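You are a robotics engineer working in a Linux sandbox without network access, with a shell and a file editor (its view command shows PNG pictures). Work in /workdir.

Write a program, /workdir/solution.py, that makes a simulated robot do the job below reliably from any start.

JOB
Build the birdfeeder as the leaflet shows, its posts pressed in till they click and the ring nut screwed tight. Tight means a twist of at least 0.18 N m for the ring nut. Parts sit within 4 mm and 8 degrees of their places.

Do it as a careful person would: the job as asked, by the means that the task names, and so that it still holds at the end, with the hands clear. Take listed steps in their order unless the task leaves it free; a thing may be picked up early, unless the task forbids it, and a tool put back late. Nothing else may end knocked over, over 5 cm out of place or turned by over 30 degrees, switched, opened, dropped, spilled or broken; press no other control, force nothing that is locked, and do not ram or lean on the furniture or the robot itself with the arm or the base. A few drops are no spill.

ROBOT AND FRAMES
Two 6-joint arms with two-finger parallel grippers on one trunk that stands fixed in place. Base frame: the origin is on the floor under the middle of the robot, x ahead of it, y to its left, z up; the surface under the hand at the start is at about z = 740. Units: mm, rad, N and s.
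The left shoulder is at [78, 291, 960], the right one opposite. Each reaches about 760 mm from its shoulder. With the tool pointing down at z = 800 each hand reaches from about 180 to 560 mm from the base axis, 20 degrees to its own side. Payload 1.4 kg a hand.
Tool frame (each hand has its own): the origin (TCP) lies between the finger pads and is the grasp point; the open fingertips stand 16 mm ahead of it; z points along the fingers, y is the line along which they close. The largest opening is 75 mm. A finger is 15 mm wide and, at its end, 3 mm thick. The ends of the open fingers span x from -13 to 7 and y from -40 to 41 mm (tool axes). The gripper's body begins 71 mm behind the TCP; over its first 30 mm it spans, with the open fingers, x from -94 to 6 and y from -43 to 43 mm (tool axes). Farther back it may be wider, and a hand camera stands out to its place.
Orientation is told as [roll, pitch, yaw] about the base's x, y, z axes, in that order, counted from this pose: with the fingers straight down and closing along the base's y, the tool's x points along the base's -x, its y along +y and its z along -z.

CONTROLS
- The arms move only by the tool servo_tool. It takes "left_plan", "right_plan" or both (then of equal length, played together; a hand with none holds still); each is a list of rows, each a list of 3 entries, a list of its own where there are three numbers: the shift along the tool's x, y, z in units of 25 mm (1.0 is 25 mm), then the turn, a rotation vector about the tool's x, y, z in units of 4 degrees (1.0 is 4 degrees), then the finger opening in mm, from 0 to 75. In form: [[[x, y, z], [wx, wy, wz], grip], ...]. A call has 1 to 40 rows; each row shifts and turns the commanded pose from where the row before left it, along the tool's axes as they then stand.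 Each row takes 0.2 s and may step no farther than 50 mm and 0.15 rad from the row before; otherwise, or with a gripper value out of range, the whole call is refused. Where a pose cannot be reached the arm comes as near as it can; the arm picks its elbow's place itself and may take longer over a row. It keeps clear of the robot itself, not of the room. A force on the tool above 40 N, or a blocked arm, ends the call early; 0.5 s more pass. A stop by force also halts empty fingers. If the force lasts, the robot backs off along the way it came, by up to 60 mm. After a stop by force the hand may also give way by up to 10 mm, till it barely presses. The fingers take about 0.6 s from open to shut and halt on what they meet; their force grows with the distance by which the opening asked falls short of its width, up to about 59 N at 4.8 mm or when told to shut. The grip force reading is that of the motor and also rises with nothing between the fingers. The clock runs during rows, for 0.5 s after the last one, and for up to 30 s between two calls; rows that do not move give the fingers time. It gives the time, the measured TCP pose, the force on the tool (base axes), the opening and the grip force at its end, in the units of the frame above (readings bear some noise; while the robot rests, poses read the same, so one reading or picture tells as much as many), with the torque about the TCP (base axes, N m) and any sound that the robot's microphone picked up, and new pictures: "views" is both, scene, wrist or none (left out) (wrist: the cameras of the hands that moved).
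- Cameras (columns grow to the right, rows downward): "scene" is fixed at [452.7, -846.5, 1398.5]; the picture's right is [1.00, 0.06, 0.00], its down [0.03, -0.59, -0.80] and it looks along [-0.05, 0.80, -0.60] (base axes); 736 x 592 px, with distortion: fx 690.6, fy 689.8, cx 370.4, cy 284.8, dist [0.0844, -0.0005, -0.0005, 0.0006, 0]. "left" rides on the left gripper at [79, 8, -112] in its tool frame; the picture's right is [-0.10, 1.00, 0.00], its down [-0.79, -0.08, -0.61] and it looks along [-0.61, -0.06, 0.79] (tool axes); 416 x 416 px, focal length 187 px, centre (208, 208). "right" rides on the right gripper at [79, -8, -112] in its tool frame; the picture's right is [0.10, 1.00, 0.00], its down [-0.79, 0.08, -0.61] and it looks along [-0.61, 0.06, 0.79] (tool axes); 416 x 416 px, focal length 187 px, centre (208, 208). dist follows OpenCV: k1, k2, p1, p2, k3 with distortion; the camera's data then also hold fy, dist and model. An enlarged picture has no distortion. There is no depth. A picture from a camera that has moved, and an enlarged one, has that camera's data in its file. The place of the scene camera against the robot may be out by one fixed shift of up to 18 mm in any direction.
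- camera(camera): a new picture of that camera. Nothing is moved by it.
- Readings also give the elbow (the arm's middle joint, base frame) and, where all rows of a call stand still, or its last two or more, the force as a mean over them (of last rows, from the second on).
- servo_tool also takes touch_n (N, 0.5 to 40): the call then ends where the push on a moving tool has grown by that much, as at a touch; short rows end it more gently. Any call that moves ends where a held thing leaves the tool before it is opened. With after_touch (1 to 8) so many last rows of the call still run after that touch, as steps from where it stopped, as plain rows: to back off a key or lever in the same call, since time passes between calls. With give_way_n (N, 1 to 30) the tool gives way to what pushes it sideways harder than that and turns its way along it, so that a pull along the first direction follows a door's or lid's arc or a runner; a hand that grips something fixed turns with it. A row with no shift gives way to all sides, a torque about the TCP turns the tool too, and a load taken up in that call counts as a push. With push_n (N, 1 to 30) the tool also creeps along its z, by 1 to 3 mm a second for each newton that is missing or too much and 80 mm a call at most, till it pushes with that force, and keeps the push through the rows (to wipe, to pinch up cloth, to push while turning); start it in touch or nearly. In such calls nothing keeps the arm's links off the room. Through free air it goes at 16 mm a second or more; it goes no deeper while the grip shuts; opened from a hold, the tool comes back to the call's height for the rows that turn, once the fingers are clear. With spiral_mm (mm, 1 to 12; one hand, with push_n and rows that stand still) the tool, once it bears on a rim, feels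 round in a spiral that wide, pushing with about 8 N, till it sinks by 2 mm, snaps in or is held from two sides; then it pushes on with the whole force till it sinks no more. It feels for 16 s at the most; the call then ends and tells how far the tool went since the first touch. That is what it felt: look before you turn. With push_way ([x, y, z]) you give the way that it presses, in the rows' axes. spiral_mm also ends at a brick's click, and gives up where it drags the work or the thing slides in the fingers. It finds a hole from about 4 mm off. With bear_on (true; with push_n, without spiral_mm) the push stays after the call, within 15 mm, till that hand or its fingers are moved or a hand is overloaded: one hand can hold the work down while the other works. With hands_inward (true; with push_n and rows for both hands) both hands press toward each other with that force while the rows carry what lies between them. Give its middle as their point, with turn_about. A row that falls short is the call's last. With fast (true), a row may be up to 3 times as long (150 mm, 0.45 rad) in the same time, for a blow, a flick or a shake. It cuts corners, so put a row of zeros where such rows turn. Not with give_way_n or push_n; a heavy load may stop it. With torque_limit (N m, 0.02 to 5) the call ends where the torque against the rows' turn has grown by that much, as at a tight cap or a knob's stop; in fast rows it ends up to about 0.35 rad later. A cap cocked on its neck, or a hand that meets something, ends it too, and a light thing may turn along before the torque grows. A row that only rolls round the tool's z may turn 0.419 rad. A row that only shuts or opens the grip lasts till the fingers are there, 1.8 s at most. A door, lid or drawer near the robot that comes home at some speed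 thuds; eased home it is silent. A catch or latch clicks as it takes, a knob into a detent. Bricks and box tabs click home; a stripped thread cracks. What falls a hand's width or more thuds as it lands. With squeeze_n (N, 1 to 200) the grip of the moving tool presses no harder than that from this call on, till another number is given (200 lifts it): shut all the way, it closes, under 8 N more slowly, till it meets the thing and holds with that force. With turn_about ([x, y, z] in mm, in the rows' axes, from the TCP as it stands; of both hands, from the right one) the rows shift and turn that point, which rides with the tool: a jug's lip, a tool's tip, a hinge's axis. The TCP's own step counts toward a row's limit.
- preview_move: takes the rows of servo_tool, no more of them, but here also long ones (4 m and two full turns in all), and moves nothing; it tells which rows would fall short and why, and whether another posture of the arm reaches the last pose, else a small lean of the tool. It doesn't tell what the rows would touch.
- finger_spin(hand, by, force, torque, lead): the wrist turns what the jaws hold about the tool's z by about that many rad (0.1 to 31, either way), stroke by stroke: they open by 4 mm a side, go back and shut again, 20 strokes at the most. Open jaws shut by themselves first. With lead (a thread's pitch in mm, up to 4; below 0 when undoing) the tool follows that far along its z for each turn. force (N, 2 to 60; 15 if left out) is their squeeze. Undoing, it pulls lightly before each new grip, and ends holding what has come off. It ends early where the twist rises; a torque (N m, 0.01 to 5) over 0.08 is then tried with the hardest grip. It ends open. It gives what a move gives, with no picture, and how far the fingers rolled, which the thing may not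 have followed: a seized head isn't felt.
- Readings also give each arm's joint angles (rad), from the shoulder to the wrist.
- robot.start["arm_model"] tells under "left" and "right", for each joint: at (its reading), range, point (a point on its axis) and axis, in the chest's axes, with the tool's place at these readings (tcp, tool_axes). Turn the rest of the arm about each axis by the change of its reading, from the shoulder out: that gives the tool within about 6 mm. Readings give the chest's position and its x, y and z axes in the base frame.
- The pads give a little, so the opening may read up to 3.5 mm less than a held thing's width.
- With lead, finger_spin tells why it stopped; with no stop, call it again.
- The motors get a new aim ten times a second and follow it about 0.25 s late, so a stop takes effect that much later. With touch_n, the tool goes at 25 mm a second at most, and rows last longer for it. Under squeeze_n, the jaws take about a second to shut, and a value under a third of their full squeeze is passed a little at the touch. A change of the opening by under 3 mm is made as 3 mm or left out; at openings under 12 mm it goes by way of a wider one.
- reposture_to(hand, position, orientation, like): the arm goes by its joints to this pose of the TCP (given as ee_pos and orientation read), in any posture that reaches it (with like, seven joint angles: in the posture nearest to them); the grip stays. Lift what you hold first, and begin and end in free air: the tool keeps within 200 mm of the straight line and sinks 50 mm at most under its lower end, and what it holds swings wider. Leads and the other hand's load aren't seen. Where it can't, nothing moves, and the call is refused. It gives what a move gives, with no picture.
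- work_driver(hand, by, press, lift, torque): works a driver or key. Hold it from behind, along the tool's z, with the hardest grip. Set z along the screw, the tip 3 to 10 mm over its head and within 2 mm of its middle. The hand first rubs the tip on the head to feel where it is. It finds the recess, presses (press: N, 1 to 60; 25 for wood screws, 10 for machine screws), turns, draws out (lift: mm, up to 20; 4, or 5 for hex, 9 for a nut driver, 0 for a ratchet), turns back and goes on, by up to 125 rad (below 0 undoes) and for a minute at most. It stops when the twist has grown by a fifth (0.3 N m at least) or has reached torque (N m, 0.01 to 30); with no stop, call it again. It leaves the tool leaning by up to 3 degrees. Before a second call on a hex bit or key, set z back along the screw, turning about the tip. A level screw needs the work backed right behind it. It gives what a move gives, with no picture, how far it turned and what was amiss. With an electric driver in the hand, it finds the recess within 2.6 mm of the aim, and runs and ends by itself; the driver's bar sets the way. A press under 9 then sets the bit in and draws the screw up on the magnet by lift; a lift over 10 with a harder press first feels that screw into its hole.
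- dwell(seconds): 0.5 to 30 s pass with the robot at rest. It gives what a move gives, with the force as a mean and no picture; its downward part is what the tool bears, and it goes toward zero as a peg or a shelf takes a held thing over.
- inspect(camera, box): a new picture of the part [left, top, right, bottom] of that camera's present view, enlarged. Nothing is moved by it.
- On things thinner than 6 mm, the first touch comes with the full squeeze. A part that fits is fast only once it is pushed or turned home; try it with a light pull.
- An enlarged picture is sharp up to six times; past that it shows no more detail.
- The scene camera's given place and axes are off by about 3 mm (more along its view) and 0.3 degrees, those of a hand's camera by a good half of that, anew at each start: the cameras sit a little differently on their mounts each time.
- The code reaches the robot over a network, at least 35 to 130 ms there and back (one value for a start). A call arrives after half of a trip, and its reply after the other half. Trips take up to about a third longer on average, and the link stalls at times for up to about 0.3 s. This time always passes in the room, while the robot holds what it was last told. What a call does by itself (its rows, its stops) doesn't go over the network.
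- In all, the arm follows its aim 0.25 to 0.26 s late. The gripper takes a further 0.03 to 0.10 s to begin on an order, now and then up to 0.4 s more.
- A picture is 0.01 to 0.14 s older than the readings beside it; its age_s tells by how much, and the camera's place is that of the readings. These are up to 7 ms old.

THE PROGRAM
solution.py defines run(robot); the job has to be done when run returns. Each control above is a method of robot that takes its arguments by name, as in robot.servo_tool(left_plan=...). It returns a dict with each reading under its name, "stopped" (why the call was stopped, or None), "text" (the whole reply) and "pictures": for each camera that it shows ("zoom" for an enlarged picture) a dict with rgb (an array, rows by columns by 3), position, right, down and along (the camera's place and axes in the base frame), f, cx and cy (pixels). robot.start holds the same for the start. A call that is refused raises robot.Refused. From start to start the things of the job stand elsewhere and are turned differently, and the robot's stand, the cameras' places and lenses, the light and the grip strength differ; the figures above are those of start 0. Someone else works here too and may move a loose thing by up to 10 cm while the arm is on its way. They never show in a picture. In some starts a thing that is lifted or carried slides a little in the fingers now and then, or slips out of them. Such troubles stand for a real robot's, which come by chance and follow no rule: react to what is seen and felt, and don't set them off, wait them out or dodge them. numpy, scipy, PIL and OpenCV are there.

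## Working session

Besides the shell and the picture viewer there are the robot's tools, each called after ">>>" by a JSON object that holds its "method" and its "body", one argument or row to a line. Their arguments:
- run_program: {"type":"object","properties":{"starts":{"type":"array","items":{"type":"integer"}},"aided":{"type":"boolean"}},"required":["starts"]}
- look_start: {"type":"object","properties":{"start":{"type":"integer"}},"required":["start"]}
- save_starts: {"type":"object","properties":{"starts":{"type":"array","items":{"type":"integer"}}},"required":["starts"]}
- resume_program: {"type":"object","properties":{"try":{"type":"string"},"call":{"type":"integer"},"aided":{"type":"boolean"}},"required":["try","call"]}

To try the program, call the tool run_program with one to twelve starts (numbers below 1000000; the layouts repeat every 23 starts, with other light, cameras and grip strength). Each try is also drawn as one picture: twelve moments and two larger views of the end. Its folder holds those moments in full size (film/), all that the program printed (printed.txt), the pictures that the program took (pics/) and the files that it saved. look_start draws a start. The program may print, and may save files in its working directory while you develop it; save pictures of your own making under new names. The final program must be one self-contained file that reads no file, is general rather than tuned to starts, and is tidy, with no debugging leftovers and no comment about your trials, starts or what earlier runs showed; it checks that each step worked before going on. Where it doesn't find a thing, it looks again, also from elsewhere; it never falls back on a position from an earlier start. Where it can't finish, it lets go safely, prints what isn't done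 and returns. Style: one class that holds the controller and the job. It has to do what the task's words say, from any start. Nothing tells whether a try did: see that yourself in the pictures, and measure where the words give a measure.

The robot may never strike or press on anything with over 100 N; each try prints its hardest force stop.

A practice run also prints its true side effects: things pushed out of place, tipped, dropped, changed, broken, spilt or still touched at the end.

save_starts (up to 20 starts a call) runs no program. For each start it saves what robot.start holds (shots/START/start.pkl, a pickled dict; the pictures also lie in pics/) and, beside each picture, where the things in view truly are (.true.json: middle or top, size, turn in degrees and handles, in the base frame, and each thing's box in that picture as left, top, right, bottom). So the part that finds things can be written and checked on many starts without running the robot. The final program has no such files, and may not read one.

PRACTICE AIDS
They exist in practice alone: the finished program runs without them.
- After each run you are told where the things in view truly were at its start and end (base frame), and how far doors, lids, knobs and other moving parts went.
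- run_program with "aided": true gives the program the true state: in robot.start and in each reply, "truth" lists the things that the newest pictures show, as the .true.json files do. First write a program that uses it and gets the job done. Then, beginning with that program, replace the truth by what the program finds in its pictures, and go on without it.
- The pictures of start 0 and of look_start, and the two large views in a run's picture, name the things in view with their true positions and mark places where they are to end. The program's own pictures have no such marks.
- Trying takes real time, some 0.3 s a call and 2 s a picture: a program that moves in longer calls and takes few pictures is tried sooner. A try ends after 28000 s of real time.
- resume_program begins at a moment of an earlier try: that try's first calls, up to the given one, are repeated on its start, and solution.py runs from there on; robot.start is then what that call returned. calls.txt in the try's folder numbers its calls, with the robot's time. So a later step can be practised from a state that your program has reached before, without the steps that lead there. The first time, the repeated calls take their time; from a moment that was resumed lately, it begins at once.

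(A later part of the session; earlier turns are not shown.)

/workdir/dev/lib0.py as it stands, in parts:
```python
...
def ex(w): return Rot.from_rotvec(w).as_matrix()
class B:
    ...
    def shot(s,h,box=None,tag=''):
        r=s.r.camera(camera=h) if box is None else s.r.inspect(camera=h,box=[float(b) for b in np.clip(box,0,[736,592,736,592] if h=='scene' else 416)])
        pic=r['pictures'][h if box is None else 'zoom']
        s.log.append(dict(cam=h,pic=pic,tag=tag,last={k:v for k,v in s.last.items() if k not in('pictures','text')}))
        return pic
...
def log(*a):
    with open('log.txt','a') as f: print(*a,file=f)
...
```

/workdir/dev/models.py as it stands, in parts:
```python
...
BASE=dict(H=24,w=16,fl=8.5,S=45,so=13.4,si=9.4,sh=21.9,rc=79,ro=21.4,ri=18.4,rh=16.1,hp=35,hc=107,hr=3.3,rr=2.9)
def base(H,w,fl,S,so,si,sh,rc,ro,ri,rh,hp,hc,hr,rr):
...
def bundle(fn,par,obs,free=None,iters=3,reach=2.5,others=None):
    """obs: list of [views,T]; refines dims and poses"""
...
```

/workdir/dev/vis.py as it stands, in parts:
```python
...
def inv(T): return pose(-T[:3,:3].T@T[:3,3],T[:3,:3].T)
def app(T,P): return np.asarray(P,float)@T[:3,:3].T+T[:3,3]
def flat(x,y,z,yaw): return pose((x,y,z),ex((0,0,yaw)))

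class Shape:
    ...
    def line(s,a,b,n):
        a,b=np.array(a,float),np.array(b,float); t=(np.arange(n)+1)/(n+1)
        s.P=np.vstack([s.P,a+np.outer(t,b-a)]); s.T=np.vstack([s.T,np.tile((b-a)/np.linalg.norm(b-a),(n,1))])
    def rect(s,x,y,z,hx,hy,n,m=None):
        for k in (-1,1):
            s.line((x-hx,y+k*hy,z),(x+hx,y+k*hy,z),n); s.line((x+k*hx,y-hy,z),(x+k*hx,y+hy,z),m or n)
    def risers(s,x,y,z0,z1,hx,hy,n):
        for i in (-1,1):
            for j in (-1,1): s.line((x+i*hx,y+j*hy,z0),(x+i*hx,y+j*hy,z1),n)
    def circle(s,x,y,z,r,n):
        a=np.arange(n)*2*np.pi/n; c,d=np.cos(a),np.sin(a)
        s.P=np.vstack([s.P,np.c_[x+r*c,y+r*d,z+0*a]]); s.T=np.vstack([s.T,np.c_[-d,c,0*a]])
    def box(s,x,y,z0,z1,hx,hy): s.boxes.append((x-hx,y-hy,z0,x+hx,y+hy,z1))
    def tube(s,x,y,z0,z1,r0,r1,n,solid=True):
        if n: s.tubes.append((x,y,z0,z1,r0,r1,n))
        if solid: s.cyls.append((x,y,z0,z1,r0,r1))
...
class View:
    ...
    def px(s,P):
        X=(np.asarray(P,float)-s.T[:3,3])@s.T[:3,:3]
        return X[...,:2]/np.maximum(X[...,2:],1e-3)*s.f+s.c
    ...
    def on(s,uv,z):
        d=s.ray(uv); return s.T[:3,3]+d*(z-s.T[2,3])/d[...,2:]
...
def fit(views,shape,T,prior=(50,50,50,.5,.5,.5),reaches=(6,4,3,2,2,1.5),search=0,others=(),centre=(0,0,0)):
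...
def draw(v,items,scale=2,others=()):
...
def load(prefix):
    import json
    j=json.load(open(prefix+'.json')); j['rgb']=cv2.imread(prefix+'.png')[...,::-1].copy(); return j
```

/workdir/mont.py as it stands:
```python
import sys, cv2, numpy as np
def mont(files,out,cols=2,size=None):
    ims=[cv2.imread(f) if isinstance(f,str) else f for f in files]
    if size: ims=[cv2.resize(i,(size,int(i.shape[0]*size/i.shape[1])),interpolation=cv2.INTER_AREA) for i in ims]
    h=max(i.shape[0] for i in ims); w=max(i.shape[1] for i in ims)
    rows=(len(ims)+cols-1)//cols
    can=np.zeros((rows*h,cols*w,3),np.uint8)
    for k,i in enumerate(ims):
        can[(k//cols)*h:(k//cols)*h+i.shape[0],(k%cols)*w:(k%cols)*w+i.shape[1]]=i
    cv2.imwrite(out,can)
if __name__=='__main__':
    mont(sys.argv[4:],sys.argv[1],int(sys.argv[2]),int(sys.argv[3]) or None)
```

View /workdir/pics/a.png

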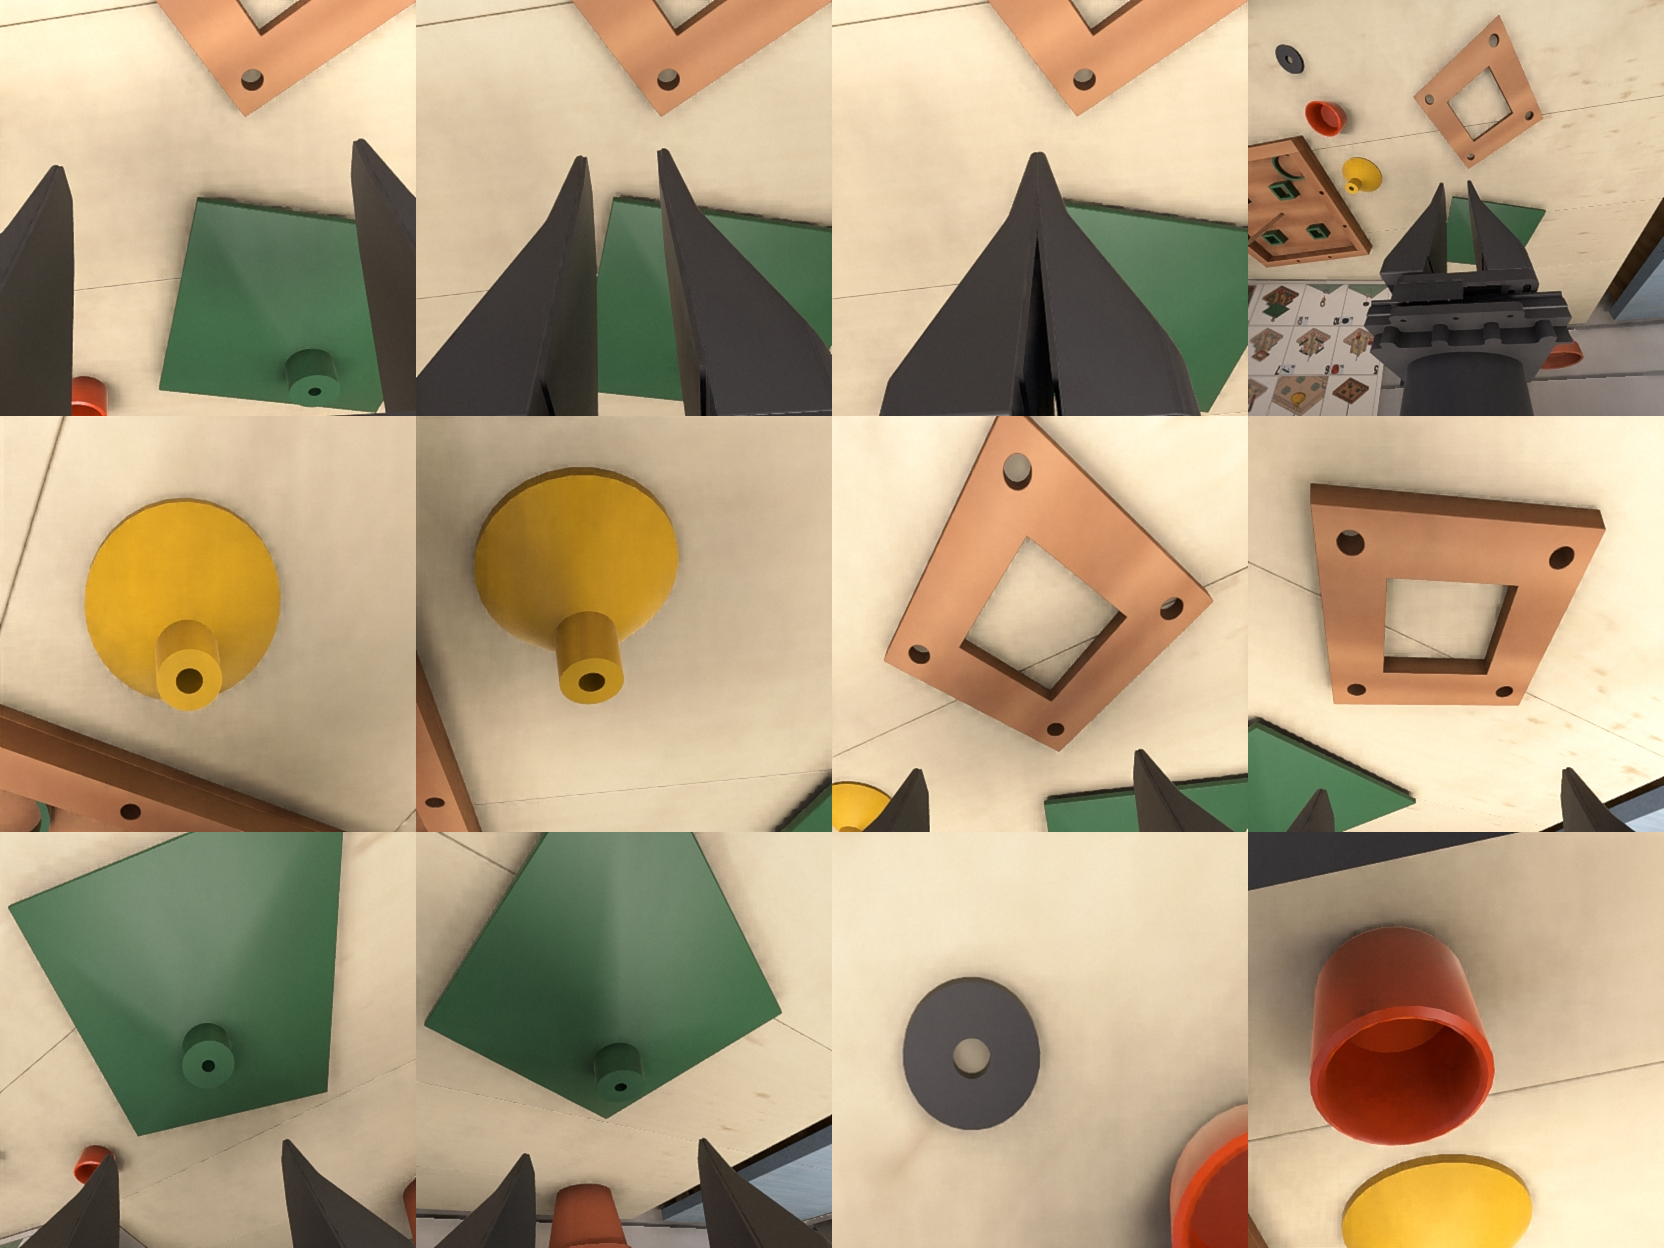

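```bash
cd /workdir; cat >> dev/models.py <<'E'
CONE=dict(r=30,e=2.5,n=8,hn=26,h=42,hr=3.4)
def cone(r,e,n,hn,h,hr):
    s=Shape(); s.circle(0,0,0,r,40); s.circle(0,0,e,r,40); s.circle(0,0,h,n,24); s.circle(0,0,h,hr,16); s.circle(0,0,hn,n,12)
    s.tube(0,0,0,e,r,r,0); s.tube(0,0,e,hn,r,n,10); s.tube(0,0,hn,h,n,n,8); return s
FRAME=dict(a=59,h=12,b=30,S=45,hr=5.5)
def frame(a,h,b,S,hr):
    s=Shape()
    for z in (0.5,h): s.rect(0,0,z,a,a,24); s.rect(0,0,z,b,b,12)
    s.risers(0,0,0,h,a,a,3)
    for k in(-1,1):
        s.box(k*(a+b)/2,0,0,h,(a-b)/2,a); s.box(0,k*(a+b)/2,0,h,a,(a-b)/2)
        for j in(-1,1): s.circle(k*S,j*S,h,hr,14)
    return s
ROOF=dict(a=85,e=3,n=14,hn=46,h=66,hr=3.4)
def roof(a,e,n,hn,h,hr):
    s=Shape(); s.rect(0,0,0.3,a,a,30); s.rect(0,0,e,a,a,30); s.box(0,0,0,e,a,a); s.tube(0,0,e,hn,a,n,0); s.tube(0,0,hn,h,n,n,8)
    s.circle(0,0,h,n,30); s.circle(0,0,h,hr,16); s.circle(0,0,hn,n,16); return s
WASHER=dict(r=13,h=5,hr=3.4)
def washer(r,h,hr):
    s=Shape(); s.circle(0,0,h,r,40); s.circle(0,0,0,r,40); s.circle(0,0,h,hr,20); s.tube(0,0,0,h,r,r,2); return s
CUP=dict(r0=17,r1=20,ri=18,h=26)
def cup(r0,r1,ri,h):
    s=Shape(); s.circle(0,0,h-.3,r1,40); s.circle(0,0,h,ri,30); s.circle(0,0,0,r0,30); s.tube(0,0,0,h-.3,r0,r1,8); return s
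POST=dict(a=8.8,g=2.2,hs=126,r=5,h=135)
def post(a,g,hs,r,h):
    s=Shape(); s.risers(0,0,15,hs,a,a,20); s.risers(0,0,15,hs,g,a,14); s.risers(0,0,15,hs,a,g,14); s.box(0,0,0,hs,a,a); s.tube(0,0,hs,h,r,r,3); s.circle(0,0,h,r,16)
    for k in(-1,1):
        for j in(-1,1):
            s.line((k*g,j*a,hs),(k*a,j*a,hs),3); s.line((k*a,j*g,hs),(k*a,j*a,hs),3)
    return s
PANE=dict(a=39.5,t=1.4,h=108)
def pane(a,t,h):
    s=Shape(); s.box(0,0,0,h,a,t); s.risers(0,0,14,h,a,t,20)
    for k in (-1,1): s.line((-a,k*t,h),(a,k*t,h),20)
    return s
E
cat > /tmp/t.py <<'E'
import sys,pickle,time,glob,json; sys.path.insert(0,'/workdir/dev'); sys.path.insert(0,'/workdir')
from models import *
import mont
def truth(i,nm): return [flat(*t['centre'][:2],t['foot_top_z'][0],np.radians(t['yaw'])) for t in json.load(open(f'shots/{i}/pics/000_scene.true.json'))['things'] if nm in t['name']]
cams={}
for i,d,k in ((1,'runs/003_start1/pics/','007_zoom'),(4,'runs/004_start4/pics/','015_zoom')):
    v=View(load(d+k)); T0=truth(i,'base')[0]; sh=base(**BASE)
    T,q,r,H=fit([v],sh,T0,prior=(50,50,50,.02,.02,.02),search=90 if i==1 else 60,reaches=(12,8,6,4,3,2,2,1.5)); cams[i]=T0@inv(T)@v.read; print(q,r,cams[i][:3,3]-v.read[:3,3])
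pickle.dump(cams,open('/tmp/cams.pkl','wb'))
L=pickle.load(open(glob.glob('runs/009*/log.pkl')[0],'rb'))
ims=[]
S={'cone':[(1,11)],'frame':[(1,10),(4,19)],'roof':[(1,9)],'washer':[(1,11),(4,17)],'cup':[(1,11),(4,18)],'post':[(4,13),(1,8)],'pane':[(4,14),(1,8)]}
for nm,fn,par,free in (('cone',cone,CONE,['e','n','hn','hr']),('frame',frame,FRAME,['h','b','S','hr']),('roof',roof,ROOF,['e','n','hn','hr']),('washer',washer,WASHER,['hr']),('cup',cup,CUP,['r0','ri']),('post',post,POST,['a','g','hs','r']),('pane',pane,PANE,['t'])):
    sh=fn(**par); obs=[]
    for i,k in S[nm]:
        v=View(load({1:'runs/003_start1/pics/',4:'runs/004_start4/pics/'}[i]+'%03d_zoom'%k),cams[i])
        for T0 in truth(i,nm):
            uv=v.px(app(T0,[0,0,20]))
            if not(0<uv[0]<736 and 0<uv[1]<590): continue
            T,q,r,H=fit([v],sh,T0,prior=(5,5,.3,.001,.001,.02),search=12,reaches=(6,4,3,2,2,1.5)); print(nm,q,T[:3,3]-T0[:3,3])
            if q>0.3: obs.append([[v],T])
    for l in L:
        if l['tag']==nm:
            v=View(l['pic']); t=l['truth']; T0=flat(*t['centre'][:2],740,np.radians(t['yaw']))
            T,q,r,H=fit([v],sh,T0,prior=(10,10,10,.05,.05,.05),search=70,reaches=(10,8,6,4,3,2,2,1.5)); print(nm,'w',q)
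            if q>0.4: obs.append([[v],T])
    p=bundle(fn,par,obs,free,iters=5,reach=4); p=bundle(fn,p,obs,free,iters=2,reach=2)
    ims.append(draw(obs[0][0][0],[(fn(**p),obs[0][1])],1))
mont.mont(ims[:3]+ims[4:],'pics/a.png',2)
E
python3 /tmp/t.py
```

```text
0.9854304635761589 0.21478126964860506 [-12.93  -2.92  16.61]
0.9176136363636364 0.36632556003411015 [ 7.57 -3.76 10.83]
cone 0.7107438016528925 [-1.16 -0.14 -0.  ]
cone w 0.5470085470085471
cone w 0.5538461538461539
cone w 0.5630252100840336
rms 0.32 in 0.90 e=2.79(0.07) n=8.98(0.01) hn=25.90(0.07) hr=3.66(0.02)
rms 0.20 in 0.95 e=2.84(0.06) n=8.99(0.01) hn=25.93(0.07) hr=3.66(0.02)
frame 0.9750889679715302 [-3.16 -1.47 -0.02]
frame 0.978494623655914 [-3.05 -1.4  -0.2 ]
frame w 0.978021978021978
frame w 0.9801587301587301
frame w 0.9873417721518988
rms 0.24 in 0.98 h=12.08(0.03) b=30.12(0.01) S=45.04(0.01) hr=5.47(0.01)
rms 0.18 in 0.98 h=12.08(0.03) b=30.12(0.01) S=45.04(0.01) hr=5.47(0.01)
roof 0.450199203187251 [-0.4  -3.32 -0.1 ]
roof w 0.6858638743455497
roof w 0.7327188940092166
rms 0.36 in 0.75 e=0.34(0.05) n=14.42(0.03) hn=44.61(0.18) hr=3.47(0.05)
rms 0.16 in 0.75 e=0.31(0.05) n=14.50(0.04) hn=44.65(0.23) hr=3.50(0.06)
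washer 0.9534883720930233 [-1.24 -0.92 -0.01]
washer 0.9506172839506173 [-1.49 -1.27 -0.02]
washer w 0.9411764705882353
washer w 0.9047619047619048
rms 0.21 in 0.93 hr=3.54(0.01)
rms 0.15 in 0.95 hr=3.54(0.01)
cup 0.693069306930693 [-1.29 -1.42 -0.01]
cup 0.7368421052631579 [ 0.76 -1.03 -0.02]
cup w 0.7551020408163265
cup w 0.61
cup w 0.6447368421052632
rms 0.46 in 0.74 r0=16.82(0.04) ri=18.17(0.02)
rms 0.30 in 0.53 r0=16.81(0.05) ri=18.22(0.03)
post 0.7295597484276729 [ 1.04 -0.21  0.  ]
post 0.76875 [1.86 1.26 0.  ]
rms 0.32 in 0.82 a=8.88(0.02) g=2.16(0.02) hs=125.47(0.08) r=4.49(0.03)
rms 0.19 in 0.83 a=8.89(0.02) g=2.16(0.02) hs=125.46(0.08) r=4.50(0.03)
pane 0.93 [ 1.48 -0.52 -0.02]
pane 0.8850574712643678 [ 1.48 -0.86 -0.03]
pane 0.79 [ 1.96  2.14 -0.01]
pane 0.95 [ 2.96  1.99 -0.01]
pane 0.75 [ 1.99  1.79 -0.01]
pane 0.16 [ 3.55 -0.4   0.  ]
rms 0.30 in 0.89 t=1.43(0.01)
rms 0.18 in 0.87 t=1.44(0.01)
```

View /workdir/pics/a.png

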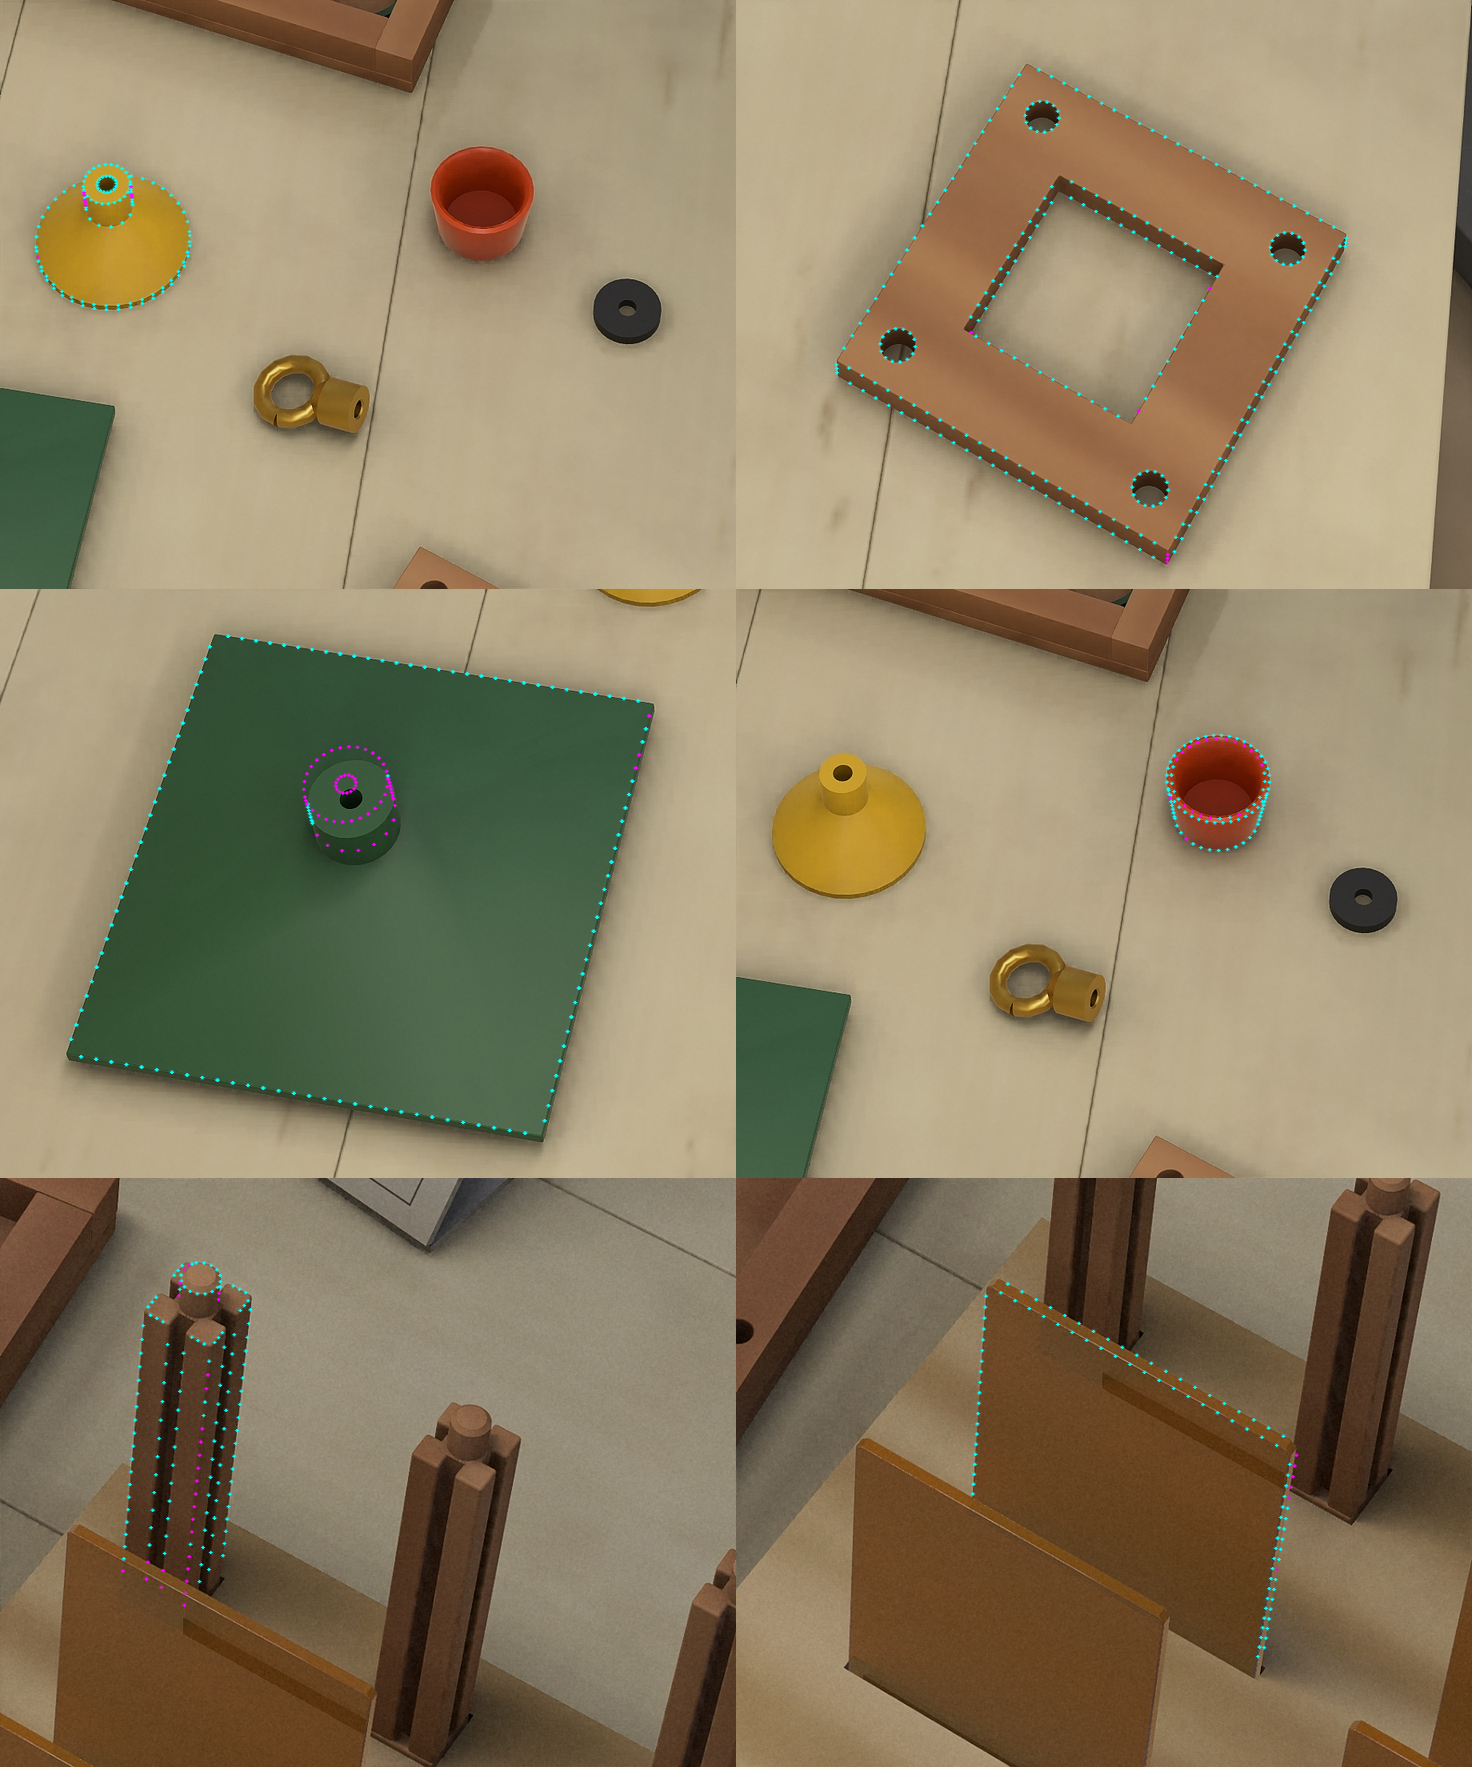

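```bash
cd /workdir; cat >> dev/models.py <<'E'
PERCH=dict(a=52,b=5.6,z0=31.4,z1=42.6,L=35,r=3)
def perch(a,b,z0,z1,L,r):
    s=Shape()
    for k in(-1,1):
        for z in (z0,z1): s.line((-a+3,k*b,z),(a-3,k*b,z),20)
        s.tube(k*L,0,0,31,r,r,8); s.circle(k*L,0,0,r,10)
    s.box(0,0,z0,z1,a,b); return s
E
cat > /tmp/t.py <<'E'
import sys,pickle,time,glob,json; sys.path.insert(0,'/workdir/dev'); sys.path.insert(0,'/workdir')
from models import *
import mont
def truth(i,nm): return [flat(*t['centre'][:2],t['foot_top_z'][0],np.radians(t['yaw'])) for t in json.load(open(f'shots/{i}/pics/000_scene.true.json'))['things'] if nm in t['name']]
cams=pickle.load(open('/tmp/cams.pkl','rb'))
V=lambda i,k: View(load({1:'runs/003_start1/pics/',4:'runs/004_start4/pics/'}[i]+'%03d_zoom'%k),cams[i])
L=pickle.load(open(glob.glob('runs/009*/log.pkl')[0],'rb'))
par=dict(ROOF,e=4,h=66,n=14.5); sh=roof(**par); obs=[]
v=V(1,9); T=fit([v],sh,truth(1,'roof')[0],prior=(5,5,.3,.001,.001,.02),search=12)[0]
print('roof corners',[ (z,np.linalg.norm(np.diff(v.on([[214,46],[654,115],[544,545],[68,466],[214,46]],z),axis=0),axis=1),v.on([[214,46],[654,115],[544,545],[68,466]],z).mean(0)) for z in (743,744,745,746)], [(z,v.on([351,209],z)) for z in (800,803,806)],[v.on([543,552],740),v.on([544,545],744)])
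# nut
def ortho(v,c,z,R=np.eye(3),half=30,res=0.1):
    u,w=np.meshgrid(np.arange(-half,half,res),np.arange(-half,half,res)); P=np.stack([u,-w,0*u],-1)@R.T+[c[0],c[1],z]
    im=cv2.remap(v.rgb[...,::-1].copy(),v.px(P).astype(np.float32),None,cv2.INTER_CUBIC); im=(255*(im/255.)**0.7).astype(np.uint8)
    n=im.shape[0]
    for k in range(-half,half,half//6):
        p=int((k+half)/res); cv2.line(im,(p,0),(p,n),(255,0,0) if k else (0,0,255),1); cv2.line(im,(0,p),(n,p),(255,0,0) if k else (0,0,255),1); cv2.putText(im,str(k),(p+1,12),0,0.4,(0,0,0)); cv2.putText(im,str(-k),(0,p-2),0,0.4,(0,0,0))
    return im
ims=[]
v=V(1,11); c=v.on([312,392],748); ims.append(ortho(v,c,748,ex([0,0,0.0])))
v=V(4,17); c=v.on([200,362],748); ims.append(ortho(v,c,748,ex([0,0,0.0])))
v=V(1,8); T=truth(1,'perch')[1]; ims.append(ortho(v,T[:2,3],761,T[:3,:3]@ex([np.pi/2,0,0]),60,0.2))
v=V(4,18); T=truth(4,'perch')[2]; ims.append(ortho(v,T[:2,3],780,T[:3,:3],60,0.2))
s=pickle.load(open('shots/5/start.pkl','rb'))
v=V(1,8); print('rack',[(z,v.on([[164,548],[213,204]],z).ravel()) for z in (756,758,760)],v.on([163,568],740),'slot',[(z,v.on([[201,518],[240,519],[335,513]],z)[:,:2].ravel()) for z in (756,758,760)])
v=View(s['pictures']['scene'])
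mont.mont(ims,'pics/a.png',2)
Ls=pickle.load(open('runs/007_start1/log.pkl','rb'))
E
python3 /tmp/t.py
cat > /tmp/c.py <<'E'
import pickle,json,numpy as np,cv2
np.set_printoptions(precision=2,suppress=True,linewidth=170)
import sys; sys.path.insert(0,'/workdir'); import mont
ims=[]
for i in range(12):
    s=pickle.load(open(f'shots/{i}/start.pkl','rb'))
    for h in ('left','right'):
        ims.append(s['pictures'][h]['rgb'][:300,:,::-1])
mont.mont(ims,'pics/b.png',6,300)
E
python3 /tmp/c.py
```

```text
roof corners [(743, array([170.96, 169.53, 170.54, 170.4 ]), array([601.54, 449.31, 743.  ])), (744, array([170.82, 169.39, 170.39, 170.25]), array([601.29, 449.79, 744.  ])), (745, array([170.68, 169.24, 170.25, 170.11]), array([601.04, 450.27, 745.  ])), (746, array([170.53, 169.1 , 170.1 , 169.97]), array([600.8 , 450.75, 746.  ]))] [(800, array([601.59, 449.82, 800.  ])), (803, array([600.82, 451.32, 803.  ])), (806, array([600.04, 452.83, 806.  ]))] [array([518.56, 537.17, 740.  ]), array([518.07, 536.29, 744.  ])]
rack [(756, array([ 605.99, -109.5 ,  756.  ,  631.8 , -374.2 ,  756.  ])), (758, array([ 605.49, -107.58,  758.  ,  631.25, -371.83,  758.  ])), (760, array([ 604.99, -105.66,  760.  ,  630.7 , -369.46,  760.  ]))] [ 607.74 -110.95  740.  ] slot [(756, array([ 591.77, -133.03,  572.24, -135.26,  525.7 , -146.61])), (758, array([ 591.29, -131.07,  571.79, -133.3 ,  525.33, -144.63])), (760, array([ 590.81, -129.11,  571.35, -131.34,  524.96, -142.65]))]
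```

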